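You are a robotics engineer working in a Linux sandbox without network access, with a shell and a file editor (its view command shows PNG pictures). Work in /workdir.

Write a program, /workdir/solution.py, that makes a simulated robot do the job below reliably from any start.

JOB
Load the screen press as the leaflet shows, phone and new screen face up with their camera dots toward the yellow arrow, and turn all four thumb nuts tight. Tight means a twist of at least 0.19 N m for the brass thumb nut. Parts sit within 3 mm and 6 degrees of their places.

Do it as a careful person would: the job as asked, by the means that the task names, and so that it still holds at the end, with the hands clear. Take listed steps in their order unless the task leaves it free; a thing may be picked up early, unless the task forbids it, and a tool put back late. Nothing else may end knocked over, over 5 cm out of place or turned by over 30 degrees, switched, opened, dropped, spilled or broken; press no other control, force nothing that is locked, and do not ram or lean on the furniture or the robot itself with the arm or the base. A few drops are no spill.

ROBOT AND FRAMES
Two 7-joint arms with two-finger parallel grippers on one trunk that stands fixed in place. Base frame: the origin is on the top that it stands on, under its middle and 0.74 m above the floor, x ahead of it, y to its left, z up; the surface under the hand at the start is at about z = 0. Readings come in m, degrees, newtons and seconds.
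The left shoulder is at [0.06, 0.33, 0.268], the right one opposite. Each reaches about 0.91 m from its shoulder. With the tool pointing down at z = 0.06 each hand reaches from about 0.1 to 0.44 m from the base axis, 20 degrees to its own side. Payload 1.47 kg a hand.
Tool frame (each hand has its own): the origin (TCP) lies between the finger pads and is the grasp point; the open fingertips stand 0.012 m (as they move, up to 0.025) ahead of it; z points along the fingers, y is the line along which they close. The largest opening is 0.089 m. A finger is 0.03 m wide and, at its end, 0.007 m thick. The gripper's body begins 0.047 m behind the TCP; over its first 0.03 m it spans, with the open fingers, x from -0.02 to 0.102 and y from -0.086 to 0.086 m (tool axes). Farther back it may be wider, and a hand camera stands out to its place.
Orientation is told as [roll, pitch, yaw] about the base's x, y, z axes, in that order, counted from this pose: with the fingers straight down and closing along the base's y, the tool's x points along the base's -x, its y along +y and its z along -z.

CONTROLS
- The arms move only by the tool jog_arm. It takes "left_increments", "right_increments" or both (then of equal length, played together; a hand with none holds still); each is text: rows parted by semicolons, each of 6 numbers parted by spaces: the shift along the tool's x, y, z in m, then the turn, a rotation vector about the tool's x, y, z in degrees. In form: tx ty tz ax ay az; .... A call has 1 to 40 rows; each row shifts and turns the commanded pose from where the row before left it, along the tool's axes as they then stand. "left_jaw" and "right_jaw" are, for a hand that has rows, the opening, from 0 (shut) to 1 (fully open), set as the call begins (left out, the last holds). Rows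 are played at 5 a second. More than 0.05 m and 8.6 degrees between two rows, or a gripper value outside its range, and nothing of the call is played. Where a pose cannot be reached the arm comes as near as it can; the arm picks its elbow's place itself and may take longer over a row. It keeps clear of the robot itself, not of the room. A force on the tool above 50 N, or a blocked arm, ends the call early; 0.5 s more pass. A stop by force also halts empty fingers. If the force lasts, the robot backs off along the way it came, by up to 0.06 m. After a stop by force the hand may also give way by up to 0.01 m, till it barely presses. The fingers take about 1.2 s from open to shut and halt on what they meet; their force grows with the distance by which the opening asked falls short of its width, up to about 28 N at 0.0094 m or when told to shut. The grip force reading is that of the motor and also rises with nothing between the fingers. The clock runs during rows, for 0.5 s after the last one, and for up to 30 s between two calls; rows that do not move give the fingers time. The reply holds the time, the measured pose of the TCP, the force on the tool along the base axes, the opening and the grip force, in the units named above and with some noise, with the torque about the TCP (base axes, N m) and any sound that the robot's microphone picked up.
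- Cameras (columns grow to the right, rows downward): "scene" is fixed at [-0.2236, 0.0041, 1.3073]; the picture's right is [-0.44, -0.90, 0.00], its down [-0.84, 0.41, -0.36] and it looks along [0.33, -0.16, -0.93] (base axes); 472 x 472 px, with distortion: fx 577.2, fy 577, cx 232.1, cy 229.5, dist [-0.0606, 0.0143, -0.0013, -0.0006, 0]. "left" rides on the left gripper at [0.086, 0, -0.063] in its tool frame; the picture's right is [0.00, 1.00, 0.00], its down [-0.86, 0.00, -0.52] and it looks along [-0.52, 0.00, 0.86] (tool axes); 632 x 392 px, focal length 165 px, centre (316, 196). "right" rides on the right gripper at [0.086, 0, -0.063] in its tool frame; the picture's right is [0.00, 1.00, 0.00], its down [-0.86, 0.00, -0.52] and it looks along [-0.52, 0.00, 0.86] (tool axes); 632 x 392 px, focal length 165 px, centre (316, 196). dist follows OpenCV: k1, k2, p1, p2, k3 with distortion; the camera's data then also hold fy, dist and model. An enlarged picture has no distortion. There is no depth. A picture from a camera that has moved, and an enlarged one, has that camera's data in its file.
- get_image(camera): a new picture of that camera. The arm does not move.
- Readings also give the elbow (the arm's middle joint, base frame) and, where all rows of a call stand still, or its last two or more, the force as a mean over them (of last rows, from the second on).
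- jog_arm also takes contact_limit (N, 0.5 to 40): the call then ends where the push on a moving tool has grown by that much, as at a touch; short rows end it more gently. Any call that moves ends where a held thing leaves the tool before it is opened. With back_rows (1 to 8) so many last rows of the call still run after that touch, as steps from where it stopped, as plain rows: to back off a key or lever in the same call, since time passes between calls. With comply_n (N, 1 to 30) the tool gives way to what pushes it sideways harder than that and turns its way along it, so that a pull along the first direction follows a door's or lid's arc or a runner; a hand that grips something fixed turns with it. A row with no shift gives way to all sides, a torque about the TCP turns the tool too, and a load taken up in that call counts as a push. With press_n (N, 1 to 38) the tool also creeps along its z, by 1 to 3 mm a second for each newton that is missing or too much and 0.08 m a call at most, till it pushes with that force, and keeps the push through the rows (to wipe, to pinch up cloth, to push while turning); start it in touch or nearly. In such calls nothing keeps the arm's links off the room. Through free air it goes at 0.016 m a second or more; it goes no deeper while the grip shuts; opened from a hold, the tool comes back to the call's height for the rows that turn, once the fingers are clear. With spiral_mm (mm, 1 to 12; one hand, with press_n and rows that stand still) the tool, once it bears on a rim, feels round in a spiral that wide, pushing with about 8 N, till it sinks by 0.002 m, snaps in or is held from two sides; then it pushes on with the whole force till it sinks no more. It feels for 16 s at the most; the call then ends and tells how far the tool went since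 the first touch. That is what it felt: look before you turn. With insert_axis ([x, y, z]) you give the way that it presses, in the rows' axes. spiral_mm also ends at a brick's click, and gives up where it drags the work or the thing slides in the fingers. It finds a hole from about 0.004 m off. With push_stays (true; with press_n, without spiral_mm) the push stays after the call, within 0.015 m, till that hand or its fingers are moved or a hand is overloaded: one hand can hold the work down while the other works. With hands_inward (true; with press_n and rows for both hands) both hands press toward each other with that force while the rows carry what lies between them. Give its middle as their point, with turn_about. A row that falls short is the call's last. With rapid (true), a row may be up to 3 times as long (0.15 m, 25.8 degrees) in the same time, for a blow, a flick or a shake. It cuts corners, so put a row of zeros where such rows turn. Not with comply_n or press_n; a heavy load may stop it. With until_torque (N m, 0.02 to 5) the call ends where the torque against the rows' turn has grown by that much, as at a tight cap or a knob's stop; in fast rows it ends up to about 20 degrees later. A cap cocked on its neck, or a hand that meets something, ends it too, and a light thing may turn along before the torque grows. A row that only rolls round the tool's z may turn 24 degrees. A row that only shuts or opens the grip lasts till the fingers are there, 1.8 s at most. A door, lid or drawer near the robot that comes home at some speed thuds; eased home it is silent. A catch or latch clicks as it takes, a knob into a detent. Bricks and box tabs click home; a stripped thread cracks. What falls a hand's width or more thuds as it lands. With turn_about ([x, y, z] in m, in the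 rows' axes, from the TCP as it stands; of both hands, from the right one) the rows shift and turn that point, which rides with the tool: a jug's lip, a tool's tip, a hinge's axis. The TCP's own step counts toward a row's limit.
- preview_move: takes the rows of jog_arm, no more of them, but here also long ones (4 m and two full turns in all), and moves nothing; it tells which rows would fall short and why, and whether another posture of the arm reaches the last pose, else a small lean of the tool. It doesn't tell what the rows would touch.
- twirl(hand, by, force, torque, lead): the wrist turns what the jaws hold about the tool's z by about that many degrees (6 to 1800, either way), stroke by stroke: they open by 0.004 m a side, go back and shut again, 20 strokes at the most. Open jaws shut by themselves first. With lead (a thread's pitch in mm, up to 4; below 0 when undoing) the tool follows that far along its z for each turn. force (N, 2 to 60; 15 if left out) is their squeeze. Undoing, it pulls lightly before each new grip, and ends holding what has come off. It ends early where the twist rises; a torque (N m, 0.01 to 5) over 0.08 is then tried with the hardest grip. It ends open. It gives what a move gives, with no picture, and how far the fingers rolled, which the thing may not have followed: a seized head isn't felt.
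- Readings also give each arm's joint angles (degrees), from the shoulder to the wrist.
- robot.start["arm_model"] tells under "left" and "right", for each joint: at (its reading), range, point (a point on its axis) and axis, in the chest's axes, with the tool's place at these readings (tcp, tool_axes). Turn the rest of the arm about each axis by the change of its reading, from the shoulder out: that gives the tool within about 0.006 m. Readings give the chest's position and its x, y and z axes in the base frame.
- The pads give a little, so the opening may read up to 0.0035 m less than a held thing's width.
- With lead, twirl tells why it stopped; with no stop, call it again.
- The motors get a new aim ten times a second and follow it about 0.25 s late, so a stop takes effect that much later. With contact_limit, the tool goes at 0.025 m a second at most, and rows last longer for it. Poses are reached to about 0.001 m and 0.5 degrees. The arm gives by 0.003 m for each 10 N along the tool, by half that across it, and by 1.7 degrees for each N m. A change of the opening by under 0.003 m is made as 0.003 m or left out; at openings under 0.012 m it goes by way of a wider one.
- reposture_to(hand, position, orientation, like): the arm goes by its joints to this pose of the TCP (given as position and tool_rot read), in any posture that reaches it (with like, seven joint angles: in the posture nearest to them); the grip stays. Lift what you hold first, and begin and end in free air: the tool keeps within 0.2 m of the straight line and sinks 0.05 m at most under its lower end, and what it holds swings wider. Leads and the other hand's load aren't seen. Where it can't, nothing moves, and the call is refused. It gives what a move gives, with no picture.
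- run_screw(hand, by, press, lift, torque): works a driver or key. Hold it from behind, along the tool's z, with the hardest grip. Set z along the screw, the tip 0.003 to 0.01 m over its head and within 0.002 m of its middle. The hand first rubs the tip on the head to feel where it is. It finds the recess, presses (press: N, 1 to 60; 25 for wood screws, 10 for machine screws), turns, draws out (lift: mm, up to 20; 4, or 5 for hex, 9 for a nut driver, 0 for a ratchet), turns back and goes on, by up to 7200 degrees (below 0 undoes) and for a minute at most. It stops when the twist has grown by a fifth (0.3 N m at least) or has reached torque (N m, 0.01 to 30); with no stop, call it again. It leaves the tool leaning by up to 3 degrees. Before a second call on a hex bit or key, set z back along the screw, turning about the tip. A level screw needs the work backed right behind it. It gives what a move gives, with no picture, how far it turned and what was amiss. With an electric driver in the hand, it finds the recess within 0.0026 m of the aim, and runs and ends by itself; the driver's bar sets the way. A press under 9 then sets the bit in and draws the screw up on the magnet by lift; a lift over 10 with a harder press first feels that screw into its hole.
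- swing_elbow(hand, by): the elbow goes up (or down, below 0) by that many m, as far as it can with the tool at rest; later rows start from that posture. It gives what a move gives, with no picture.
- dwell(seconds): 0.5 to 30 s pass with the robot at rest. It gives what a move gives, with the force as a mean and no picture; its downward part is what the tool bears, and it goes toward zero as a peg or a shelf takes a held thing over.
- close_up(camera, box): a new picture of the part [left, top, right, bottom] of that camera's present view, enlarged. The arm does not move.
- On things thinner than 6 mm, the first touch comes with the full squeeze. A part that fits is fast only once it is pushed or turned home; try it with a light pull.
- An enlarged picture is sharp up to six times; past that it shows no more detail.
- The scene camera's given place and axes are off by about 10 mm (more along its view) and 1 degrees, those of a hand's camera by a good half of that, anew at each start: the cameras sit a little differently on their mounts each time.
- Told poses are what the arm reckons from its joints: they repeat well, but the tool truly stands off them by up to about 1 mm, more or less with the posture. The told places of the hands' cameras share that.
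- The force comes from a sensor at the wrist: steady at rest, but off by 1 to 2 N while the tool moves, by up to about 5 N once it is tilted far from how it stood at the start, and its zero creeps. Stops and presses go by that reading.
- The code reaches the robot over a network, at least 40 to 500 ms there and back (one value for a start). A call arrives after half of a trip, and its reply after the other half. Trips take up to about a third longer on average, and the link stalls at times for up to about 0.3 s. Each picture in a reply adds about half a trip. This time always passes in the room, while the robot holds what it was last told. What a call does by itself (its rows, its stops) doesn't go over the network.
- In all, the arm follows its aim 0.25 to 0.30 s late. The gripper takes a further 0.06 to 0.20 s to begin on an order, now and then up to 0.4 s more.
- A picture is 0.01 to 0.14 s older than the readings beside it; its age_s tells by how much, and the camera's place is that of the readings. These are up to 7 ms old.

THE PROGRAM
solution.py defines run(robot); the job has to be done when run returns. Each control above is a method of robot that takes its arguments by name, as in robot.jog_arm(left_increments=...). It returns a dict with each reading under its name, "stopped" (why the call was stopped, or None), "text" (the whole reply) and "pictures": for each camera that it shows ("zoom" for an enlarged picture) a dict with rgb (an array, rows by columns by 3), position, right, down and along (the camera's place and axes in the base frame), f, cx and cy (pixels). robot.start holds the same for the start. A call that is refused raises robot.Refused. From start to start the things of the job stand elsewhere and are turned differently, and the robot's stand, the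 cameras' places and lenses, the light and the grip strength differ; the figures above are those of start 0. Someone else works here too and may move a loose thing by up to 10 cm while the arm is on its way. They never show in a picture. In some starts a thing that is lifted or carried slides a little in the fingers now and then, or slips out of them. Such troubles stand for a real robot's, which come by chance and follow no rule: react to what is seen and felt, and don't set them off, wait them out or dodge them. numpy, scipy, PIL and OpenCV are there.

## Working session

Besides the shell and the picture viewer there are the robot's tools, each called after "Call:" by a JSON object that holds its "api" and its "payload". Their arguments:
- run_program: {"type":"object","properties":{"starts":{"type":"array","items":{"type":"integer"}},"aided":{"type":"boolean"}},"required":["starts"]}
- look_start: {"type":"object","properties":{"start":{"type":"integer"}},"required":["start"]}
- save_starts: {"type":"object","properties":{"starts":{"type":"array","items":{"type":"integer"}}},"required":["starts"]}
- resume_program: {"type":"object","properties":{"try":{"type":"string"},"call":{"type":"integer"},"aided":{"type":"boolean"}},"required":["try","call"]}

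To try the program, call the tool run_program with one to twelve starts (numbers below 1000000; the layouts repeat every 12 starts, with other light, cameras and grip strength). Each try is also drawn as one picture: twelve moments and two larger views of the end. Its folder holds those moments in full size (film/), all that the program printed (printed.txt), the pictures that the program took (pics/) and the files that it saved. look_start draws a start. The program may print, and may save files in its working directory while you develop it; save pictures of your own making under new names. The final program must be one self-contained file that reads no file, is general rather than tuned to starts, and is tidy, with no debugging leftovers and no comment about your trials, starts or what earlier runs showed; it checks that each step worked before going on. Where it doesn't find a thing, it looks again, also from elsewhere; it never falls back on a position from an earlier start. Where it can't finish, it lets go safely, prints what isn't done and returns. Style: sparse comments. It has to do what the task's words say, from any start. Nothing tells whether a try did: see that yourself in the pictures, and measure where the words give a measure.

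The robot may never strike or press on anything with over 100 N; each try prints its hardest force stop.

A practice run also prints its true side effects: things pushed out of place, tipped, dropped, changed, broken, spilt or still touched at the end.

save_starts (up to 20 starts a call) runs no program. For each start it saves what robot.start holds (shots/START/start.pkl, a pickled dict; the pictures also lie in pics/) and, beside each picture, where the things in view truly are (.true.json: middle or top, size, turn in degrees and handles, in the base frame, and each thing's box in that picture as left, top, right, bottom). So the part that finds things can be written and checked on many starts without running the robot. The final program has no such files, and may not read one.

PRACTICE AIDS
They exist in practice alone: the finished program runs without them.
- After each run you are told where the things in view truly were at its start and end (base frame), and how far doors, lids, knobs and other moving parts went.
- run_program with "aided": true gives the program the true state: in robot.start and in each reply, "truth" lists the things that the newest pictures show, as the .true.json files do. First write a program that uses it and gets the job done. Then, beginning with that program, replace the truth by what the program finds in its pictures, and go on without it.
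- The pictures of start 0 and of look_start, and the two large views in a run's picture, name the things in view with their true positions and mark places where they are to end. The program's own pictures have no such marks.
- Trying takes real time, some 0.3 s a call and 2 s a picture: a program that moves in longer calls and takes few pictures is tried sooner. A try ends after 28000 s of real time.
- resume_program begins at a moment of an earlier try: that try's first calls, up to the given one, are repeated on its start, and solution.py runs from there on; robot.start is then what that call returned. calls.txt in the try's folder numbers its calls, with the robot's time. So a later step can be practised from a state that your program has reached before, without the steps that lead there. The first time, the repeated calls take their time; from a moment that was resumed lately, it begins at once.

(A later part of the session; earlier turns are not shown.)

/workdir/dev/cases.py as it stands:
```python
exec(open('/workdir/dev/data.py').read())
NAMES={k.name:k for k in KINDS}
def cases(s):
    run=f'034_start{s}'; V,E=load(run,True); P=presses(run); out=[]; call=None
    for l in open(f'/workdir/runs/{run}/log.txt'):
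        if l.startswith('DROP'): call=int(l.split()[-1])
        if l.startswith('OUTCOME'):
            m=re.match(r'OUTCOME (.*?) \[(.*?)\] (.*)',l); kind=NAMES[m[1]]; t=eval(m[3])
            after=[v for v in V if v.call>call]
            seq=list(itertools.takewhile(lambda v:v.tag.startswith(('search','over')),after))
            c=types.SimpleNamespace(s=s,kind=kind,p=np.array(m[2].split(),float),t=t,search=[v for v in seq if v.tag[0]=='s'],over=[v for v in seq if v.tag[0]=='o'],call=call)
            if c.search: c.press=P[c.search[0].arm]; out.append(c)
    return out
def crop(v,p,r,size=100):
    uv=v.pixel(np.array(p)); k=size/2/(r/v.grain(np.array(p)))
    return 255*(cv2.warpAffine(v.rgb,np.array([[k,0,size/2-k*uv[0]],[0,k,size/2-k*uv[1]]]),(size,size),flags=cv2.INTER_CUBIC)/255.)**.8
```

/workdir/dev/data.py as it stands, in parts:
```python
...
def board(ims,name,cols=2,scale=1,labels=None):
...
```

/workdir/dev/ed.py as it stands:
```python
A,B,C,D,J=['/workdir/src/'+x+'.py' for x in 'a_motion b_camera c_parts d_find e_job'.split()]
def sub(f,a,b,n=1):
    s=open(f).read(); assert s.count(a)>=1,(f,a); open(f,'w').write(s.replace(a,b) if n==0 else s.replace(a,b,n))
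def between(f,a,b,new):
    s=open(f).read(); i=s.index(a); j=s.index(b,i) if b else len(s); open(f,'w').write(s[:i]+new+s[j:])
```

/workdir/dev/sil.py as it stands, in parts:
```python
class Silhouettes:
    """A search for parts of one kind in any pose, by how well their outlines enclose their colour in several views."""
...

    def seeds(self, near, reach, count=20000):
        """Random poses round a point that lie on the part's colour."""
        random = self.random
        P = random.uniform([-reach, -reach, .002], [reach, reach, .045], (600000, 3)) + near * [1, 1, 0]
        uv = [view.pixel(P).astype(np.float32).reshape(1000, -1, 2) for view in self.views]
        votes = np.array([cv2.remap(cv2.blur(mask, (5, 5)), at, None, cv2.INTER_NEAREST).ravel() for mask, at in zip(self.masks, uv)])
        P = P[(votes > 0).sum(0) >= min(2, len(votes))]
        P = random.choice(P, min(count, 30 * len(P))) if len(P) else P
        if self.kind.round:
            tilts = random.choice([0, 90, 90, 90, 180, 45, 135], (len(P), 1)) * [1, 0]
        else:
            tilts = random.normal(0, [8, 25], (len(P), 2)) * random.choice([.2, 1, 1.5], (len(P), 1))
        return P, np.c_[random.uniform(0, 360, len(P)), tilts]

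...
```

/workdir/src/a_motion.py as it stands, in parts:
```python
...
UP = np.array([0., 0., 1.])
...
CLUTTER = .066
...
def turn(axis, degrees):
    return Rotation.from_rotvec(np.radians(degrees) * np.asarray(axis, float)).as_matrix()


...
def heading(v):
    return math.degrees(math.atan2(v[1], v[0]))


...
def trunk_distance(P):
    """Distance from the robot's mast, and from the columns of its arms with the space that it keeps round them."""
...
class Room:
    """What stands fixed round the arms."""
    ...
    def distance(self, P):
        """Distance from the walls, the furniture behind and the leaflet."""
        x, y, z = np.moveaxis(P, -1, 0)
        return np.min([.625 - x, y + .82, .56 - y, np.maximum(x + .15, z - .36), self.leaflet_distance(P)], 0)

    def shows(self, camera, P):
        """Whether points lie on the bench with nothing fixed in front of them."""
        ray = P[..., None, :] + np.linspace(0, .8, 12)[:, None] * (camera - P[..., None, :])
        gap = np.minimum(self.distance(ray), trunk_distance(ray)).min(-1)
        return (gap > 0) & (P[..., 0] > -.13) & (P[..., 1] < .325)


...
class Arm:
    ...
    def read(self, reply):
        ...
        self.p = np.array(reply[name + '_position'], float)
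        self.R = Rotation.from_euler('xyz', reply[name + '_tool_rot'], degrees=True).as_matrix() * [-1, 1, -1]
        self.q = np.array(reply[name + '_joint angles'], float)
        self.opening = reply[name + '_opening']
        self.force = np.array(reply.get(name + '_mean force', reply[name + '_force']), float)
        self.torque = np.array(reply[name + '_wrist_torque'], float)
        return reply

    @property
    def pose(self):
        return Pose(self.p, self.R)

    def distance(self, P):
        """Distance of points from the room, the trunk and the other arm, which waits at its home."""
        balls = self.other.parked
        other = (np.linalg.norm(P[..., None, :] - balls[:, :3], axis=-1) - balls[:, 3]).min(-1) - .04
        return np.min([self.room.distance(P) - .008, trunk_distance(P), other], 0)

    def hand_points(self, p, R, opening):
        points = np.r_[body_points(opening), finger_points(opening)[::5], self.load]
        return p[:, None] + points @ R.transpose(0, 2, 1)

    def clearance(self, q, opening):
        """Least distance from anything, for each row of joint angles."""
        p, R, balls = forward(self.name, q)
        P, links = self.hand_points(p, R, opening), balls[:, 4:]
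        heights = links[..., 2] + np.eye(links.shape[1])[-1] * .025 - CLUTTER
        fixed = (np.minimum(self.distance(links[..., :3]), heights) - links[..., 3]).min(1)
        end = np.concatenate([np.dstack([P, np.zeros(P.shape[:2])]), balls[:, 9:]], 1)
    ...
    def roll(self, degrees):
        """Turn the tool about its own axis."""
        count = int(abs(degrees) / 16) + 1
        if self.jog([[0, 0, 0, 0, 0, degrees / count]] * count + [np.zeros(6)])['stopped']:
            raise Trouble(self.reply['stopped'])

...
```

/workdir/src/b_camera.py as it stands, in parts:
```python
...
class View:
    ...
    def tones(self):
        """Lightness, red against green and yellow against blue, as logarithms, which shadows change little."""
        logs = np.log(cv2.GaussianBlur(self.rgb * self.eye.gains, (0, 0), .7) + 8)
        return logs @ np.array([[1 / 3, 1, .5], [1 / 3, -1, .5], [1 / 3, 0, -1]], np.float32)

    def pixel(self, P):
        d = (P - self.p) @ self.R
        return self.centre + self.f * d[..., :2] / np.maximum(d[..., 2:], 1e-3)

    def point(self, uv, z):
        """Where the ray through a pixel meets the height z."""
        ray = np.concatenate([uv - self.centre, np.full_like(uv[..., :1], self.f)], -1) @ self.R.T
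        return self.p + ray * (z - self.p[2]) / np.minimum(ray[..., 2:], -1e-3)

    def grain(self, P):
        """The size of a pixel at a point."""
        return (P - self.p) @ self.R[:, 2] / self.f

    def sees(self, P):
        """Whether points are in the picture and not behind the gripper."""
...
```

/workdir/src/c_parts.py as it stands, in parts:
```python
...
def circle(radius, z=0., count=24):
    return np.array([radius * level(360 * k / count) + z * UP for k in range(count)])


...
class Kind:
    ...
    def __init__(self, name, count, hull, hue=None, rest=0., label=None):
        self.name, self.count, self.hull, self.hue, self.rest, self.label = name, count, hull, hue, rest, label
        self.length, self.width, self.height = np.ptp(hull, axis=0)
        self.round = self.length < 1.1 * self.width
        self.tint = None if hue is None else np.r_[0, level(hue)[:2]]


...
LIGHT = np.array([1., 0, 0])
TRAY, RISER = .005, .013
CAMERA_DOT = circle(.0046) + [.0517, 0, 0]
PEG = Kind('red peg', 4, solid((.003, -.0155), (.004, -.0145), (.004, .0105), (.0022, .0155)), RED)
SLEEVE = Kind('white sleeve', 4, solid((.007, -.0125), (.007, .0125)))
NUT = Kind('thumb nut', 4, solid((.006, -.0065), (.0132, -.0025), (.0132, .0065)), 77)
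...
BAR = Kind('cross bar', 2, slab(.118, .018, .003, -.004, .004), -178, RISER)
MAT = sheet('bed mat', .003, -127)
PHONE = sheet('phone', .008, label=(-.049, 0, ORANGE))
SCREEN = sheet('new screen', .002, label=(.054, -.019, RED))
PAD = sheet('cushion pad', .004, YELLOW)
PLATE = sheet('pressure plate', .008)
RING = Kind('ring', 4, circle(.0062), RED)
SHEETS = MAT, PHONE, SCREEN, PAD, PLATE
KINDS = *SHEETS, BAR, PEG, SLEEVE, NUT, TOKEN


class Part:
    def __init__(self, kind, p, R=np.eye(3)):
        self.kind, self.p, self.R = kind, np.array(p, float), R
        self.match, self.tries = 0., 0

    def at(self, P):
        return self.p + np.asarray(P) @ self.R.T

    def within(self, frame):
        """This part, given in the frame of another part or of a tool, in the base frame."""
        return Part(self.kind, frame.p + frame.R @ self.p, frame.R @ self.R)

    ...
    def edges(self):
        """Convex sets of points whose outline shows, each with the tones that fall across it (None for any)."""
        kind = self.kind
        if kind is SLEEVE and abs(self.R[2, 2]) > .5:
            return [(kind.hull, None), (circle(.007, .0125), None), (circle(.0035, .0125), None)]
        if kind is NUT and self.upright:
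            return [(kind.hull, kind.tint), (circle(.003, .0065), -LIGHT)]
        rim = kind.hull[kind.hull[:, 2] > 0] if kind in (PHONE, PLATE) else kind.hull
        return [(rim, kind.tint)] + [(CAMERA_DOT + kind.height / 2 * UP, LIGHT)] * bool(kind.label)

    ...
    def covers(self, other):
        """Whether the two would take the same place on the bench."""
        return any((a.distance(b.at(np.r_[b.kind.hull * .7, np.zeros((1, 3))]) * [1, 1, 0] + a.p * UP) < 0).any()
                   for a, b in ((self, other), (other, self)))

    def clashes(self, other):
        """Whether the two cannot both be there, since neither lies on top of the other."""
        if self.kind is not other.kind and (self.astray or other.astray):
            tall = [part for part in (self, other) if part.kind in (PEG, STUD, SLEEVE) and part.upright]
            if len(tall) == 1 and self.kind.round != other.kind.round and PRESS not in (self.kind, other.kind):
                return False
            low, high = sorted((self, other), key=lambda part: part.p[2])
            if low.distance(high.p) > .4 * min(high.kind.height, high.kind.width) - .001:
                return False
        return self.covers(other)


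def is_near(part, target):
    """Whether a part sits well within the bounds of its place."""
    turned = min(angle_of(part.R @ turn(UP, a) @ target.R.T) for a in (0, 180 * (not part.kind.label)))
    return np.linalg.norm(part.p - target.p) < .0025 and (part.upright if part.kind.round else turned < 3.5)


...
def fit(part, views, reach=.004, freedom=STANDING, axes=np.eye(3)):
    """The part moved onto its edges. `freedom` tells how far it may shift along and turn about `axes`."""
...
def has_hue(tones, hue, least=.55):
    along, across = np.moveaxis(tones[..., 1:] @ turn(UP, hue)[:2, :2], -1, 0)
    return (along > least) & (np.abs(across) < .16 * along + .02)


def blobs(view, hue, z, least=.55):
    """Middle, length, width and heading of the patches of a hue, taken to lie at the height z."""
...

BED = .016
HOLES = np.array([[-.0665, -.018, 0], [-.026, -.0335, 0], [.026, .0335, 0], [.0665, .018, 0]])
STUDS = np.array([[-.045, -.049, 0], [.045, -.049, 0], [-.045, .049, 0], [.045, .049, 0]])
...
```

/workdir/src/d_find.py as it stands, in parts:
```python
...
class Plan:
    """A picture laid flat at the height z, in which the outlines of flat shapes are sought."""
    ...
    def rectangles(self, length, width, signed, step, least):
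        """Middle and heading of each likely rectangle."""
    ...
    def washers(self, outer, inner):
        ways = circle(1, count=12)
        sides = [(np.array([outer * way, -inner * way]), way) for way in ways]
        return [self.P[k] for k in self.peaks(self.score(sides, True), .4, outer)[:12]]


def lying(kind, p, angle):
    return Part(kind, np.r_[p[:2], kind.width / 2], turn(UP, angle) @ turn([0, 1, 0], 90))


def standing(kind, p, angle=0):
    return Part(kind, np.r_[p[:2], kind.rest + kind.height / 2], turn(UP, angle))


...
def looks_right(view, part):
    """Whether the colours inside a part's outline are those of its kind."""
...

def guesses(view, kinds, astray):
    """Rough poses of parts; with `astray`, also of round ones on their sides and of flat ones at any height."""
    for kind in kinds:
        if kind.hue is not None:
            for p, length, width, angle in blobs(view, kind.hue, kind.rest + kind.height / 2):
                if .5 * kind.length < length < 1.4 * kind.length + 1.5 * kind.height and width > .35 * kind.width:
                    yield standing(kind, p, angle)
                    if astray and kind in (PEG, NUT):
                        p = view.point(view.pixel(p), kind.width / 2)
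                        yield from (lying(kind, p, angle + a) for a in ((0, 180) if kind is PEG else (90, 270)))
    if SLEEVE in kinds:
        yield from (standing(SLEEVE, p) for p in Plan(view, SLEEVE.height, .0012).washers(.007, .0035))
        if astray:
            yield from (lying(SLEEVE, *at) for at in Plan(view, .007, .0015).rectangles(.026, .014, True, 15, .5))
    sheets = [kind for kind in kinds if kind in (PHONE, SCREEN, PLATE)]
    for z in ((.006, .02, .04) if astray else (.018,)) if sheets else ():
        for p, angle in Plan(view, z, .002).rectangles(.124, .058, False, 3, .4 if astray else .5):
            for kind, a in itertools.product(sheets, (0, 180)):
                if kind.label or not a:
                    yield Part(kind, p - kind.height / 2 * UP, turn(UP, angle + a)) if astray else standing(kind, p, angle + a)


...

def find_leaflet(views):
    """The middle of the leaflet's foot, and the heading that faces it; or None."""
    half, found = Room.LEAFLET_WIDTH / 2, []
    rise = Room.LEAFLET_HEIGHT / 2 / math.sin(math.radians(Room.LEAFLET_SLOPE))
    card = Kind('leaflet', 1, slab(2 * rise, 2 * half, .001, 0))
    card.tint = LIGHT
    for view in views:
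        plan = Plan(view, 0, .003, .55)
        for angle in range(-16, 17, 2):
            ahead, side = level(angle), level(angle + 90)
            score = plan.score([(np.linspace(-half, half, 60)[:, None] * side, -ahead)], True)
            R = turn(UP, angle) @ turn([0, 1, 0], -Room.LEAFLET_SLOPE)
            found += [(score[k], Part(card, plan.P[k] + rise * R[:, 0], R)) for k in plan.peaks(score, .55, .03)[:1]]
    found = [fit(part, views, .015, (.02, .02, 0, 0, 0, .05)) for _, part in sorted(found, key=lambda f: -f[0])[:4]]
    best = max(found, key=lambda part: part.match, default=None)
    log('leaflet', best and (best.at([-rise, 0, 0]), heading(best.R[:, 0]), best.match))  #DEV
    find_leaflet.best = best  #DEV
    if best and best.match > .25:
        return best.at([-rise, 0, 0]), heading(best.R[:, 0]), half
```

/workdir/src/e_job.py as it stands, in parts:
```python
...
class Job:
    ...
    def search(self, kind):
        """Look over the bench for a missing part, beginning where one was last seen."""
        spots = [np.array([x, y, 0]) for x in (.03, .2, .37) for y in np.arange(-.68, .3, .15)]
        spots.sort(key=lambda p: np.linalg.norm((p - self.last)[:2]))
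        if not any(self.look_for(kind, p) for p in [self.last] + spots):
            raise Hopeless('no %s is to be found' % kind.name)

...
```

```bash
cd /workdir && cat > /tmp/e.py <<'E'
exec(open('dev/ed.py').read())
S='/workdir/dev/sil.py'
between(S,"    def seeds(self",None,'''    def seeds(self, near, reach):
        """Random places round a point that have the part's colour in two views."""
        P = self.random.uniform([-reach, -reach, .002], [reach, reach, .045], (600, 1000, 3)) + near * [1, 1, 0]
        votes = sum(cv2.remap(cv2.blur(mask, (5, 5)), view.pixel(P).astype(np.float32), None, cv2.INTER_NEAREST) > 0
                    for view, mask in zip(self.views, self.masks))
        return self.random.permutation(np.repeat(P[votes >= min(2, len(self.views))], 8, 0))[:6000]

    def climb(self, P, R, tilting):
        """The best pose near some seeds, by ever finer random steps."""
        size, random = self.kind.width ** .5 * .03, self.random
        for step in .68 ** np.arange(7):
            chosen, steps = np.arange(300) % len(P), random.uniform(0, step, (300, 1)) * (np.arange(300)[:, None] >= len(P))
            spin = random.normal(0, [.3 * tilting, .3 * tilting, .4 if self.kind.round else .15], (300, 3)) * steps
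            P, R = P[chosen] + random.normal(0, size, (300, 3)) * [1, 1, 2] * steps, Rotation.from_rotvec(spin).as_matrix() @ R[chosen]
            scores = self.scores(P, R, .0008 + size * step / 2)
            best = np.argsort(-scores)[:10]
            P, R = P[best], R[best]
        return Part(self.kind, P[0], R[0])

    def settle(self, part, tilting):
        """A pose fitted to the edges. Plain attitudes and the usual supports are given the benefit of the doubt."""
        part = fit(part, self.views, .003, (.003, .003, .005, .15 * tilting, .15 * tilting, .1))
        foot = min((0, TRAY, RISER, BED), key=lambda z: abs(z - part.foot))
        supported = abs(foot - part.foot) < .002 and not tilting
        if supported:
            part = fit(Part(part.kind, part.p + (foot - part.foot) * UP, part.R), self.views, .002, (.002, .002, 0, 0, 0, .05))
        part.match = .6 * part.match + .4 * self.scores(part.p[None], part.R[None], .001)[0] - .04 * tilting - .03 * (not supported)
        return part

    def parts(self, near, reach):
        """The best pose at each likely spot."""
        kind, P, random = self.kind, self.seeds(near, reach), self.random
        if not len(P):
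            return
        plain = (0, 90, 180) if kind in (PEG, NUT) else (0, 90) if kind.round else (0,)
        tilts = [np.zeros((len(P), 2)) + [tilt, 0] for tilt in plain]
        tilts.append(random.uniform(0, [180, 0], (len(P), 2)) if kind.round else random.normal(0, [10, 30], (len(P), 2)))
        R = [Rotation.from_euler('ZYX', np.c_[random.uniform(0, 360, len(P)), some], degrees=True).as_matrix() for some in tilts]
        scores = np.array([self.scores(P, some, .0008 + kind.width ** .5 * .015) for some in R])
        for _ in range(8):
            if scores.max() < .25:
                return
            close = np.linalg.norm(P - P[scores.max(0).argmax()], axis=1) < max(.013, kind.length / 4)
            best = np.argsort(-scores * close)[:, :10]
            part = max((self.settle(self.climb(P[k], R[n][k], n == len(plain)), n == len(plain)) for n, k in enumerate(best)),
                       key=lambda part: part.match)
            scores[:, close | (part.distance(P) < .003)] = 0
            yield part
''')
sub(C,"""        if kind is NUT and self.upright:
            return [(kind.hull, kind.tint), (circle(.003, .0065), -LIGHT)]
""","""        if kind is NUT and abs(self.R[2, 2]) > .7:
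            return [(kind.hull, kind.tint), (circle(.003, .0065 * np.sign(self.R[2, 2])), -LIGHT)]
""")
sub(C,"""(circle(.007, .0125), None), (circle(.0035, .0125), None)]""","""(circle(.007, .0125 * np.sign(self.R[2, 2])), None), (circle(.0035, .0125 * np.sign(self.R[2, 2])), None)]""")
E
python /tmp/e.py; cat > dev/t32.py <<'E'
exec(open('dev/cases.py').read()); exec(open('dev/sil.py').read())
room=Room()
def tilt(p): return round(math.degrees(math.acos(np.clip(p.R[2,2],-1,1))))
bad=0
for s in map(int,sys.argv[1].split(',')):
    for c in cases(s):
        if c.kind not in (PHONE,SCREEN,PLATE) and c.t and c.over:
            t0=time.time(); vs=c.over+[max(c.search,key=lambda v:min(np.linalg.norm(v.p-o.p) for o in c.over)*v.sees(np.array(c.t[0])))]
            f=sorted(Silhouettes(vs,c.kind).parts(np.array(c.t[0]),.04),key=lambda p:-p.match)
            b=[p for p in f if np.linalg.norm(p.p-c.t[0])<.015][:1]
            tt=c.t[2] if c.kind in(PEG,NUT) else min(c.t[2],180-c.t[2])
            ok=b and np.abs(b[0].p-c.t[0]).max()<.0027 and abs(tilt(b[0])-tt)<5
            print('' if ok else '**',s,c.kind.name[-6:],c.t[2],' '.join('%s t%d %.2f'%(((p.p-c.t[0])*1e3).round().astype(int),tilt(p),p.match) for p in b)+' other '+' '.join('%.2f'%p.match for p in f if np.linalg.norm(p.p-c.t[0])>=.015 and p.match>.35)+' %.1fs'%(time.time()-t0))
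E
python dev/t32.py 62,63,64,65 > /tmp/o1 & python dev/t32.py 66,67,68,69 > /tmp/o2; wait; cat /tmp/o1 /tmp/o2 | cut -c1-170
```

```text
 62 mb nut 180 [ 0 -1 -1] t180 0.69 other  1.8s
 62 mb nut 0 [-1  0 -1] t0 0.84 other  2.7s
 62 sleeve 0 [0 0 0] t0 0.73 other  1.3s
 62 sleeve 90 [0 0 0] t90 0.80 other  1.8s
 62 sleeve 90 [0 0 0] t90 0.88 other  1.6s
 62 sleeve 180 [0 0 1] t0 0.77 other  1.4s
** 62  token 180 [0 0 1] t177 0.83 other  2.0s
 62 ed peg 90 [0 0 0] t90 0.86 other  1.8s
 62 ed peg 90 [-1  0  0] t90 0.87 other  2.3s
 62 ed peg 90 [-1  0  0] t90 0.92 other  3.4s
 62 ed peg 90 [-1  0  0] t90 0.74 other  2.2s
 62 ss bar 0 [ 0 -1  0] t0 0.77 other 0.55 1.1s
** 62 ss bar 9 [-1 -1 -1] t22 0.67 other 0.44 0.36 1.2s
 62 on pad 0 [-1 -1  1] t0 0.67 other  1.9s
 62 ed mat 3 [0 0 0] t4 0.84 other  1.5s
 63 sleeve 0 [0 1 0] t0 0.84 other  1.3s
 63 sleeve 0 [0 1 0] t0 0.79 other  1.2s
** 63  token 0 [0 0 1] t173 0.78 other  1.4s
 63 ed peg 90 [0 1 0] t90 0.83 other  2.3s
 63 ed peg 90 [0 1 0] t90 0.84 other  3.0s
 63 ed peg 90 [0 0 0] t90 0.88 other  1.9s
 63 ed peg 90 [0 1 0] t90 0.91 other  2.2s
** 63 ss bar 2 [ 1  1 -1] t19 0.54 other 0.37 1.0s
 63 ss bar 2 [ 1  2 -1] t0 0.61 other 0.47 0.37 1.3s
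 63 on pad 9 [0 1 1] t7 0.61 other  2.0s
 64 sleeve 0 [0 0 0] t0 0.72 other 0.36 1.3s
 64 sleeve 90 [1 1 0] t90 0.61 other  1.3s
 64 sleeve 0 [0 1 0] t0 0.68 other  1.6s
 64  token 0 [ 0  1 -1] t0 0.85 other  1.5s
 64 ed peg 90 [0 1 0] t90 0.91 other 0.48 2.7s
 64 ed peg 90 [ 1 -1  1] t88 0.75 other 0.39 2.3s
 64 ed peg 0 [ 1 -1 -1] t0 0.80 other  2.2s
** 64 ss bar 0 [1 4 5] t33 0.48 other 0.59 0.40 0.36 1.4s
** 64 ss bar 0 [ 1 -1  3] t0 0.49 other 0.58 0.40 0.38 1.6s
 64 on pad 5 [ 0 -2  0] t7 0.60 other  1.7s
** 64 ed mat 58  other  1.3s
 65 sleeve 0 [ 0 -1  0] t0 0.72 other  1.2s
 65 sleeve 0 [ 1 -1  1] t0 0.71 other  1.6s
 65  token 90 [ 1 -1  1] t90 0.89 other  1.1s
 65 ed peg 0 [ 0 -1  0] t3 0.65 other  1.9s
 65 ed peg 90 [1 0 0] t90 0.90 other  2.2s
 65 ed peg 90 [ 0 -1  0] t90 0.83 other 0.55 3.4s
 65 ss bar 0 [ 1 -2  0] t0 0.85 other 0.60 0.56 0.52 0.48 1.3s
 65 ss bar 0 [ 1 -2  0] t0 0.63 other 0.43 1.1s
 66 sleeve 90 [1 1 0] t90 0.82 other  1.7s
 66 sleeve 0 [0 0 0] t0 0.73 other  1.3s
 66 sleeve 90 [0 0 0] t90 0.83 other  1.9s
 66  token 0 [1 0 0] t0 0.86 other  2.4s
 66 ed peg 90 [1 1 0] t90 0.84 other  2.6s
 66 ed peg 90 [1 0 0] t90 0.86 other  3.6s
 66 ed peg 90 [ 0  1 -1] t89 0.81 other  2.4s
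 66 ed peg 90 [1 1 0] t90 0.82 other 0.81 0.80 0.80 0.69 3.5s
 66 ss bar 0 [1 0 0] t0 0.55 other 0.60 0.45 1.6s
** 66 ss bar 33 [ 2  1 -1] t28 0.46 other 0.36 1.1s
 67 mb nut 0 [-1 -1 -1] t0 0.75 other  2.5s
 67 mb nut 0 [ 0 -1 -1] t0 0.73 other  1.5s
 67 sleeve 90 [ 1 -1  0] t90 0.75 other 0.41 0.40 2.1s
 67 sleeve 0 [0 0 0] t0 0.75 other  1.3s
** 67  token 0 [ 0 -2  1] t177 0.77 other  1.8s
 67 ed peg 90 [ 0 -1  0] t90 0.84 other  1.9s
 67 ed peg 0 [ 1  0 -1] t0 0.41 other  1.1s
 67 ed peg 90 [-1 -2  0] t90 0.93 other  2.2s
** 67 ss bar 9 [ 1 -2  2] t23 0.55 other 0.38 1.1s
 67 ss bar 0 [ 0 -2  0] t0 0.88 other 0.57 0.53 1.0s
 67 on pad 0 [ 0 -2  0] t0 0.82 other  1.9s
 67 ed mat 0 [ 1  0 -1] t0 0.88 other 0.42 1.7s
 68 sleeve 90 [0 0 0] t90 0.83 other  1.4s
 68 sleeve 90 [-1  0  0] t90 0.71 other 0.39 0.38 0.36 2.6s
** 68  token 0 [0 0 1] t173 0.82 other  1.9s
 68 ed peg 90 [0 1 0] t90 0.75 other 0.37 2.9s
** 68 ed peg 0 [ 0  0 -1] t180 0.78 other  1.8s
 68 ed peg 0 [ 1  0 -1] t0 0.70 other 0.72 2.8s
 68 ed peg 90 [0 0 0] t92 0.71 other  2.0s
 68 ss bar 0 [ 1  1 -2] t0 0.66 other 0.59 0.47 0.44 1.4s
** 68 ss bar 0 [0 2 2] t16 0.45 other 0.43 1.0s
 68 on pad 3 [0 0 1] t4 0.57 other  1.9s
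 68 ed mat 0 [ 0  0 -1] t0 0.86 other 0.43 2.0s
 69 sleeve 0 [0 0 0] t0 0.66 other  1.2s
 69 sleeve 0 [ 0 -1  0] t0 0.67 other  1.1s
 69 sleeve 90 [0 0 0] t90 0.87 other  2.3s
 69  token 0 [ 1  0 -1] t0 0.59 other  2.1s
 69 ed peg 90 [0 0 0] t90 0.94 other  2.4s
 69 ed peg 90 [0 0 0] t90 0.83 other  2.5s
 69 ed peg 90 [1 0 0] t90 0.76 other  2.7s
** 69 ed peg 0 [ 0  0 -1] t180 0.76 other  1.5s
** 69 ss bar 0 [ 2 -1  3] t0 0.40 other 0.46 0.39 0.7s
 69 ss bar 0 [2 0 0] t0 0.75 other 0.52 0.46 0.9s
```

```bash
cd /workdir && cat > /tmp/e.py <<'E'
exec(open('dev/ed.py').read())
# ---------------- parts
between(C,"    def __init__(self, kind, p, R=np.eye(3)):","    def at(self, P):",'''    def __init__(self, kind, p, R=np.eye(3), vague=False):
        self.kind, self.p, self.R, self.vague = kind, np.array(p, float), R, vague
        self.match, self.tries = 0., 0

''')
sub(C,"class Part:\n",'class Part:\n    """A part at a pose. A vague one has to be looked at closely before its pose is trusted."""\n\n')
sub(C,'''    @property
    def astray(self):
        """Whether it lies otherwise than parts are laid out."""
        rests = (self.kind.rest,) if self.kind.rest else (0, TRAY)
        return self.R[2, 2] < .999 or min(abs(self.foot - rest) for rest in rests) > .0022
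''','''    @property
    def tilted(self):
        return self.R[2, 2] < .9992

    @property
    def toppled(self):
        return self.kind.round and not self.upright

    @property
    def astray(self):
        """Whether it lies otherwise than parts are laid out."""
        return self.tilted or min(abs(self.foot - rest) for rest in self.kind.rests) > .0022
''')
sub(C,"        self.round = self.length < 1.1 * self.width\n","        self.round, self.rests = self.length < 1.1 * self.width, (rest,) if rest else (0, TRAY)\n")
sub(C,"+ a.p * UP) < 0).any()","+ a.p * UP) < 1e-6).any()")
between(C,"    def clashes(self, other):","def is_near","\n")
sub(C,"""            return [(kind.hull, None), (circle(.007, .0125 * np.sign(self.R[2, 2])), None), (circle(.0035, .0125 * np.sign(self.R[2, 2])), None)]""",
"""            return [(kind.hull, None), (circle(.007, top), None), (circle(.0035, top), None)]""")
sub(C,"(circle(.003, .0065 * np.sign(self.R[2, 2])), -LIGHT)","(circle(.003, top), -LIGHT)")
sub(C,"""        kind = self.kind
        if kind is SLEEVE and abs""","""        kind, top = self.kind, math.copysign(self.kind.height / 2, self.R[2, 2])
        if kind is SLEEVE and abs""")
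sub(C,"TRAY, RISER = .005, .013\n","TRAY, RISER, BED = .005, .013, .016\n"); sub(C,"BED = .016\nHOLES","HOLES")
sub(C,"SHEETS = MAT, PHONE, SCREEN, PAD, PLATE\n","SHEETS, GREY_SHEETS = (MAT, PHONE, SCREEN, PAD, PLATE), (PHONE, SCREEN, PLATE)\n")
# ---------------- finding
between(D,"def guesses(view, kinds, astray):","def find_leaflet",'''def guesses(view, kinds):
    """Rough poses of parts that stand as they are laid out."""
    for kind in kinds:
        if kind.hue is not None:
            for p, length, width, angle in blobs(view, kind.hue, kind.rest + kind.height / 2):
                if .5 * kind.length < length < 1.4 * kind.length + 1.5 * kind.height and width > .35 * kind.width:
                    yield standing(kind, p, angle)
    if SLEEVE in kinds:
        yield from (standing(SLEEVE, p) for p in Plan(view, SLEEVE.height, .0012).washers(.007, .0035))
    yield from sheet_guesses(view, [kind for kind in kinds if kind in GREY_SHEETS], .018, .5)


def sheet_guesses(view, kinds, z, least):
    for p, angle in Plan(view, z, .002).rectangles(.124, .058, False, 3, least) if kinds else ():
        yield from (standing(kind, p, angle + a) for kind in kinds for a in (0, 180) if kind.label or not a)


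def resting(part, view, foot):
    """A part moved along the line of sight till its foot is at some height."""
    return Part(part.kind, view.point(view.pixel(part.p), part.p[2] + foot - part.foot), part.R)


def best_of(parts):
    return max(parts, key=lambda part: part.match)


def refine(part, views, reach):
    """The part fitted to several views at once, on whichever support suits them best."""
    return best_of(fit(resting(part, views[0], foot), views, reach, (.004, .004, .0005, 0, 0, .1)) for foot in part.kind.rests)


def in_sight(view, part, room, known):
    ray = view.point(view.pixel(part.p) + np.zeros((16, 1)), np.linspace(part.p[2], CLUTTER, 16)[:, None])
    return (view.sees(part.at(part.kind.hull[::5])).mean() > .7 and room.shows(view.p, part.p)
            and trunk_distance(part.p * [1, 1, 0]) > .004
            and all(other.distance(ray).min() > 0 for other in known))


def recognise(views, room, kinds, known):
    """The parts of these kinds that the views show as they are laid out, beside the known ones."""
    rough = []
    for view in views:
        for guess in guesses(view, kinds):
            if in_sight(view, guess, room, known) and (guess.kind.hue is not None or looks_right(view, guess)):
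                part = fit(guess, [view], .004, (.006, .006, .002, 0, 0, .2))
                if part.match > .5 and looks_right(view, part):
                    rough.append((part, view))
    fine = []
    for part, view in sorted(rough, key=lambda pair: -pair[0].match):
        if not any(other.kind is part.kind and np.linalg.norm(other.p - part.p) < .003 for other in fine):
            others = [v for v in views if v is not view and in_sight(v, part, room, known)]
            others.sort(key=lambda v: np.linalg.norm(v.p - part.p))
            fine.append(best_of([refine(part, [view, other], .004) for other in others[:2]] or [refine(part, [view], .003)]))
    chosen = []
    for part in sorted(fine, key=lambda p: p.kind.round + .3 * (p.kind is PLATE) - p.match):
        spare = part.kind.round or sum(other.kind is part.kind for other in chosen) < part.kind.count
        if spare and part.match > .5 and not any(part.covers(other) for other in chosen + known):
            chosen.append(part)
    return chosen


def fallen_sheets(views, kind, near, reach):
    """Poses of a sheet that has no colour to be told by, at any height and somewhat tilted."""
    rough = []
    for view, z in itertools.product(views, (.006, .02, .04)):
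        for guess in sheet_guesses(view, [kind], z, .4):
            guess.p[2] = z - kind.height / 2
            if np.abs(guess.p - near)[:2].max() < reach and looks_right(view, guess):
                rough.append((fit(guess, [view], .008, (.008, .008, .008, .15, .15, .1)), view))
    spots = []
    for part, view in sorted(rough, key=lambda pair: -pair[0].match):
        if part.match > .45 and looks_right(view, part) and sum(np.linalg.norm((part.p - p)[:2]) < .015 for p in spots) < 2:
            spots.append(part.p)
            part = best_of(fit(resting(part, view, foot), views, .008, (.008, .008, .008, .15, .15, .1))
                           for foot in (part.foot, *np.arange(0, .05, .008)))
            part = fit(part, views, .003, (.004, .004, .004, .15, .15, .1))
            flat = fit(Part(kind, part.p, turn(UP, heading(part.R[:, 0]))), views, .003, (.004, .004, .004, 0, 0, .1))
            if looks_right(view, part) and part.foot > -.004:
                yield part if part.tilted and part.match > flat.match + .02 else flat


class Silhouettes:
    """A search for parts of one kind in any pose, by how well their outlines enclose their colour in several views."""
    WAYS = circle(1, count=12)[:, :2].astype(np.float32)

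    def __init__(self, views, kind):
        self.views, self.kind, self.random = views, kind, np.random.default_rng()
        self.hull = kind.hull[::2] if kind.round else kind.hull[np.arange(32) % 4 % 3 == 0]
        self.masks = [self.mask(view) for view in views]
        self.leaning = np.array([1, 1, 0] if kind is not BAR else [0, 1, 0])

    def mask(self, view):
        """For each pixel 1 where it has the part's colour, -1 where it has not, and 0 where that cannot be told."""
        light = view.tones[..., 0]
        if self.kind is SLEEVE:
            size = int(.03 / view.grain(view.point(view.centre, 0))) * 2 + 1
            ground = cv2.medianBlur((light * 40).astype(np.uint8), min(size, 201)) / 40
            mask = np.clip((light - ground - .2) / .1, -1, 1 - 2 * (np.linalg.norm(view.tones[..., 1:], axis=2) > .25))
        else:
            mask = np.where(has_hue(view.tones, self.kind.hue, .45), 1, -1 * (view.rgb.min(2) < 240))
        return (mask * view.sees(view.point(np.dstack(np.indices(light.shape)[::-1]) + 0., .01))).astype(np.float32)

    def scores(self, P, R, margin):
        total, corners = np.zeros(len(P)), P[:, None] + self.hull @ R.transpose(0, 2, 1)
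        for view, mask in zip(self.views, self.masks):
            uv = view.pixel(corners).astype(np.float32)
            uv = np.take_along_axis(uv, (uv @ self.WAYS.T).argmax(1)[..., None], 1)
            sides = np.roll(uv, -1, 1) - uv
            lengths = np.linalg.norm(sides, axis=2) + 1e-6
            outward = (sides[..., ::-1] * [1, -1] * (margin / view.grain(P)[:, None] / lengths)[..., None]).astype(np.float32)
            inside, outside = (sum(cv2.remap(mask, uv + t * sides + s * outward, None, cv2.INTER_LINEAR)
                                   for t in (.12, .37, .63, .88)) / 4 for s in (-1, 1))
            total += ((.65 * inside - .35 * outside) * lengths).sum(1) / lengths.sum(1)
        return total / len(self.views) + 50 * np.minimum(corners[..., 2].min(1) + .002, 0)

    def seeds(self, near, reach):
        """Random places round a point that have the part's colour in two views."""
        P = self.random.uniform([-reach, -reach, .002], [reach, reach, .062], (800, 1000, 3)) + near * [1, 1, 0]
        votes = sum(cv2.remap(cv2.blur(mask, (5, 5)), view.pixel(P).astype(np.float32), None, cv2.INTER_NEAREST) > 0
                    for view, mask in zip(self.views, self.masks))
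        P = self.random.permutation(np.repeat(P[votes >= (2 if len(self.views) > 2 else 1)], 8, 0))
        return P[:9000 if self.kind.round else 30000]

    def climb(self, P, R, tilting):
        """The best pose near some seeds, by ever finer random steps."""
        size, random = self.kind.width ** .5 * .03, self.random
        for step in .7 ** np.arange(8):
            chosen, steps = np.arange(300) % len(P), random.uniform(0, step, (300, 1)) * (np.arange(300)[:, None] >= len(P))
            spins = random.normal(0, .3, (300, 3)) * steps
            P = P[chosen] + random.normal(0, size, (300, 3)) * [1, 1, 2] * steps
            R = (Rotation.from_rotvec(spins * UP).as_matrix() @ R[chosen]
                 @ Rotation.from_rotvec(spins * self.leaning * tilting).as_matrix())
            best = np.argsort(-self.scores(P, R, .0008 + size * step / 2))[:10]
            P, R = P[best], R[best]
        flipped = R[0, 2, 2] < 0 and self.kind not in (PEG, NUT)
        return Part(self.kind, P[0], R[0] @ turn([1, 0, 0], 180 * flipped))

    def settle(self, part, tilting):
        """A pose fitted to the edges. Plain attitudes and the usual supports are given the benefit of the doubt."""
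        axes = turn(UP, heading(part.R[:, 0]))
        part = fit(part, self.views, .003, (.003, .003, .005, *self.leaning[:2] * .15 * tilting, .1), axes)
        foot = min((0, TRAY, RISER, BED), key=lambda z: abs(z - part.foot))
        supported = abs(foot - part.foot) < .002 and not tilting
        if supported:
            part = fit(Part(part.kind, part.p + (foot - part.foot) * UP, part.R), self.views, .002, (.002, .002, 0, 0, 0, .05))
        doubt = .04 * tilting + .03 * (not supported) + .12 * (part.kind is PEG and part.R[2, 2] < -.7)
        part.match = .6 * part.match + .4 * self.scores(part.p[None], part.R[None], .001)[0] - doubt
        return part

    def parts(self, near, reach):
        """The best pose at each likely spot."""
        kind, P, random = self.kind, self.seeds(near, reach), self.random
        if not len(P):
            return
        plain = (0, 90, 180) if kind in (PEG, NUT) else (0, 90) if kind.round else (0,)
        tilts = [np.zeros((len(P), 2)) + [tilt, 0] for tilt in plain]
        tilts.append(random.uniform(0, [180, 0], (len(P), 2)) if kind.round
                     else random.normal(0, [12, 35] if kind is not BAR else [20, 0], (len(P), 2)))
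        R = [Rotation.from_euler('ZYX', np.c_[random.uniform(0, 360, len(P)), some], degrees=True).as_matrix() for some in tilts]
        scores = np.array([self.scores(P, some, .0008 + kind.width ** .5 * .015) for some in R]) + .3
        for _ in range(10):
            if scores.max() < .45:
                return
            close = np.linalg.norm(P - P[scores.max(0).argmax()], axis=1) < max(.013, kind.length / 4)
            part = best_of(self.settle(self.climb(P[k], R[n][k], n == len(plain)), n == len(plain))
                           for n, k in enumerate(np.argsort(-scores * close)[:, :10]))
            scores[:, close | (part.distance(P) < .003)] = 0
            yield part


def find_fallen(views, kind, near, reach):
    """Poses of parts of one kind round a point, however they lie; the clearest first."""
    found = fallen_sheets(views, kind, near, reach) if kind in GREY_SHEETS else Silhouettes(views, kind).parts(near, reach)
    return sorted(found, key=lambda part: -part.match)


''')
between(D,"def lying(kind","def standing","")
E
python /tmp/e.py; cat > dev/t32.py <<'E'
exec(open('dev/cases.py').read())
room=Room()
def tilt(p): return round(math.degrees(math.acos(np.clip(p.R[2,2],-1,1))))
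for s in map(int,sys.argv[1].split(',')):
    for c in cases(s):
        if c.t and (len(sys.argv)<3 or c.kind.name.split()[-1] in sys.argv[2]):
            r=[];ok=True
            for stage in 1,2:
                if stage==2 and not c.over: continue
                t0=time.time(); vs=c.search if stage==1 else c.over+[max(c.search,key=lambda v:min(np.linalg.norm(v.p-o.p) for o in c.over)*v.sees(np.array(c.t[0])))]
                f=find_fallen(vs,c.kind,*((c.p,.16) if stage==1 else (np.array(c.t[0]),.06)))
                b=[p for p in f if np.linalg.norm(p.p-c.t[0])<.015][:1]
                tt=c.t[2] if c.kind in(PEG,NUT) else min(c.t[2],180-c.t[2])
                ok=ok and b and (b[0].match>.5 if stage==1 else np.abs(b[0].p-c.t[0]).max()<.0027 and abs(tilt(b[0])-tt)<5 and b[0].match>.55)
                r.append(' '.join('%s t%d %.2f'%(((p.p-c.t[0])*1e3).round().astype(int),tilt(p),p.match) for p in b)+' o '+' '.join('%.2f'%p.match for p in f if np.linalg.norm(p.p-c.t[0])>=.015 and p.match>.4)+' %.0fs'%(time.time()-t0))
            if not ok or not c.kind.round: print('' if ok else '**',s,c.kind.name[-6:],c.t[2],' | '.join(r))
E
python dev/t32.py 62,63,64,65 > /tmp/o1 2>&1 & python dev/t32.py 66,67,68,69 > /tmp/o2 2>&1; wait; cat /tmp/o1 /tmp/o2 | cut -c1-170
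```

```text
 62 ss bar 0 [ 0 -1  0] t0 0.80 o 0.53 0.44 3s | [ 0 -1  0] t0 0.77 o 0.55 0.50 0.45 0.45 2s
 62 ss bar 9 [-1 -2  0] t0 0.65 o 0.47 0.47 0.46 0.46 3s | [-1 -1  0] t8 0.63 o 0.41 0.41 2s
 62  plate 3 [-1  0  1] t3 0.78 o 0.67 0.64 0.64 0.63 0.59 0.56 0.53 0.53 0.51 0.50 0.48 0.47 0.46 0.45 0.43 7s | [-1  0  0] t4 0.80 o  6s
 62 on pad 0 [0 1 4] t7 0.75 o 0.49 0.41 0.40 3s | [-1 -1  1] t0 0.67 o  4s
 62 ed mat 3 [ 0 -1  2] t6 0.83 o 0.43 0.42 0.42 3s | [0 0 0] t4 0.84 o  2s
** 63  token 0 [0 0 4] t0 0.78 o  3s | [0 0 1] t10 0.78 o  3s
** 63 ss bar 2 [1 1 2] t8 0.78 o 0.61 0.51 0.50 0.48 0.45 0.42 0.41 2s | [1 1 2] t0 0.51 o 0.55 2s
 63 ss bar 2 [1 1 3] t8 0.71 o 0.66 0.61 0.52 0.50 0.46 0.46 0.44 2s | [ 1  2 -1] t0 0.61 o 0.45 3s
 63  plate 8 [0 1 1] t6 0.87 o 0.84 0.84 0.75 0.66 0.66 0.63 0.62 0.58 0.58 0.57 0.55 0.51 0.50 0.50 0.50 0.48 0.48 0.46 0.46 0.44 0.44 0.41 10s | [0 1 0] t8 0.91 o 0.58 
 63 on pad 9 [0 2 2] t7 0.67 o  3s | [-1  1  1] t10 0.65 o  3s
** 63 phone 148  o  5s |  o  4s
** 64 ss bar 0 [1 1 3] t0 0.77 o 0.58 0.54 0.49 0.45 3s | [1 3 3] t0 0.45 o  3s
** 64 ss bar 0 [1 3 7] t0 0.70 o 0.60 0.50 0.47 0.47 0.47 0.42 0.41 2s | [ 1 -1  3] t0 0.49 o 0.58 0.41 3s
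 64  plate 2 [ 1 -1  1] t4 0.87 o 0.92 0.92 0.68 0.60 0.59 0.58 0.58 0.57 0.57 0.57 0.56 0.56 0.54 0.54 0.54 0.52 0.51 0.50 0.50 0.50 0.43 0.43 0.42 11s | [ 1 -1  0] t2 0
 64 on pad 5 [ 1 -2  4] t0 0.59 o  2s | [ 2 -2  0] t6 0.60 o  2s
** 64 phone 42  o  3s | [ 2 -1  0] t26 0.62 o  4s
** 64 ed mat 58 [-4 -1  3] t59 0.43 o  2s | [ 2 -1 -1] t59 0.67 o  3s
 65 ss bar 0 [ 1 -2  0] t0 0.84 o 0.58 0.53 0.53 0.46 2s | [ 1 -2  0] t0 0.85 o 0.60 0.52 0.52 3s
** 65 ss bar 0 [ 2 -2 -3] t0 0.77 o 0.58 0.53 0.50 0.50 0.49 0.48 0.44 0.43 3s | [0 5 0] t0 0.66 o 0.51 0.46 0.46 2s
 65  plate 7 [ 0 -1  0] t7 0.78 o 0.60 0.60 0.58 0.57 0.56 0.54 0.54 0.53 0.53 0.51 0.51 0.51 0.51 0.50 0.47 0.45 0.44 0.44 0.43 0.42 0.41 8s | [ 0 -1 -1] t7 0.76 o 0.51 
 65 screen 1 [ 1 -1  2] t0 0.82 o  7s | [ 1 -2  1] t0 0.90 o  3s
 65 phone 0 [ 0 -1  1] t0 0.92 o  6s | [ 0 -1  1] t0 0.91 o  5s
** 66 ss bar 0 [ 2 -1 -1] t5 0.75 o 0.60 0.59 0.55 0.55 0.53 2s | [1 0 0] t0 0.55 o 0.60 0.43 0.41 2s
** 66 ss bar 33 [ 1  1 -7] t13 0.44 o 0.61 0.59 0.54 0.47 2s | [ 2  6 -1] t13 0.37 o  1s
 66  plate 6 [1 0 1] t7 0.84 o 0.61 0.51 0.46 0.45 0.43 0.43 0.43 0.43 0.42 8s | [ 1  0 -1] t7 0.86 o 0.47 6s
 66 screen 0 [2 1 0] t0 0.86 o 0.57 0.54 7s | [2 1 0] t0 0.83 o  5s
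 66 phone 0 [1 0 0] t0 0.90 o  4s | [ 1  0 -1] t0 0.85 o  5s
** 67 mb nut 0  o 0.89 0.89 0.89 0.88 0.88 0.68 0.68 0.68 0.47 4s | [ 0 -1 -1] t0 0.73 o  1s
** 67 mb nut 180 [ 1 -1  2] t180 0.45 o 0.86 0.86 0.85 0.85 0.85 0.85 0.84 4s
** 67 ed peg 0  o 0.68 0.67 0.66 0.60 0.51 0.51 0.50 0.49 0.48 0.45 4s | [ 1  0 -1] t0 0.41 o  1s
** 67 ss bar 9 [ 0 -2  2] t9 0.70 o 0.72 0.70 0.51 0.50 0.48 0.46 0.44 0.42 3s | [ 1 -1  1] t10 0.48 o 0.60 2s
 67 ss bar 0 [ 0 -2  0] t0 0.85 o 0.54 0.54 0.54 0.49 0.45 2s | [ 0 -2  0] t0 0.88 o 0.54 0.53 2s
 67  plate 0 [ 0 -1  0] t0 0.96 o 0.57 0.55 0.55 0.47 0.46 7s | [ 0 -1  0] t0 0.90 o 0.52 0.47 0.42 5s
 67 on pad 0 [ 0 -1  0] t0 0.82 o 0.47 2s | [ 0 -2  0] t0 0.82 o 0.49 0.41 3s
 67 screen 0 [ 0 -2  0] t0 0.92 o  5s | [ 0 -2  0] t0 0.87 o  3s
 67 phone 0 [ 1 -1  1] t0 0.92 o  4s | [ 1 -1  0] t0 0.93 o  4s
 67 ed mat 0 [ 1  0 -1] t0 0.84 o  2s | [ 1  0 -1] t0 0.89 o 0.44 0.42 0.41 2s
** 68  token 0 [0 1 4] t0 0.90 o  3s | [0 0 1] t7 0.82 o  2s
 68 ss bar 0 [1 1 0] t0 0.79 o 0.60 0.55 0.53 0.51 0.50 3s | [ 1  1 -2] t0 0.66 o 0.48 0.42 0.41 2s
** 68 ss bar 0 [1 1 0] t0 0.77 o 0.61 0.60 0.59 0.54 0.52 0.41 0.41 0.40 2s | [0 3 3] t0 0.44 o 0.43 2s
 68  plate 0 [0 1 0] t0 0.92 o 0.56 0.56 0.54 5s | [0 1 0] t0 0.86 o 0.55 0.55 5s
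 68 on pad 3 [1 1 4] t0 0.52 o  2s | [0 0 1] t4 0.58 o  2s
 68 phone 0 [0 0 0] t0 0.87 o  5s | [0 0 0] t0 0.88 o  4s
 68 ed mat 0 [-1  0 -1] t0 0.83 o 0.46 0.43 0.43 2s | [ 0  0 -1] t0 0.86 o 0.46 0.45 0.42 3s
** 69 sleeve 180  o 0.53 0.47 0.46 0.46 0.46 0.43 0.41 0.40 3s
** 69 ss bar 0 [2 1 0] t0 0.78 o 0.54 0.53 0.53 0.53 0.52 2s | [ 2 -1  3] t0 0.40 o 0.46 3s
 69 ss bar 0 [ 2  0 -3] t0 0.82 o 0.52 0.48 0.47 0.43 3s | [2 0 0] t0 0.76 o 0.52 0.49 0.46 0.43 3s
 69  plate 14 [1 0 2] t11 0.82 o 0.55 0.55 0.52 0.47 0.46 0.45 0.43 0.43 0.40 8s | [1 0 1] t12 0.76 o 0.52 0.47 0.43 6s
 69 phone 14 [0 0 1] t12 0.85 o  4s | [0 0 0] t13 0.88 o  4s
```

```bash
cd /workdir && cat > /tmp/a.py <<'E'
exec(open('dev/cases.py').read())
ims=[]
for s,k,n in ((64,BAR,0),(66,BAR,1),(68,PAD,0),(67,PEG,2)):
    c=[c for c in cases(s) if c.kind is k and c.t][n]
    vs=c.over+c.search[:1]; S=Silhouettes(vs,k)
    for v,m in zip(vs,S.masks):
        im=255*(v.rgb/255.)**.7; e=cv2.morphologyEx((m>0).astype(np.uint8),cv2.MORPH_GRADIENT,np.ones((2,2)))>0; im[e]=(255,0,255); im[m==0]*=.5
        ims.append(im)
board(ims,'a',3,.66)
E
python /tmp/a.py
```

```text
(no output)
```

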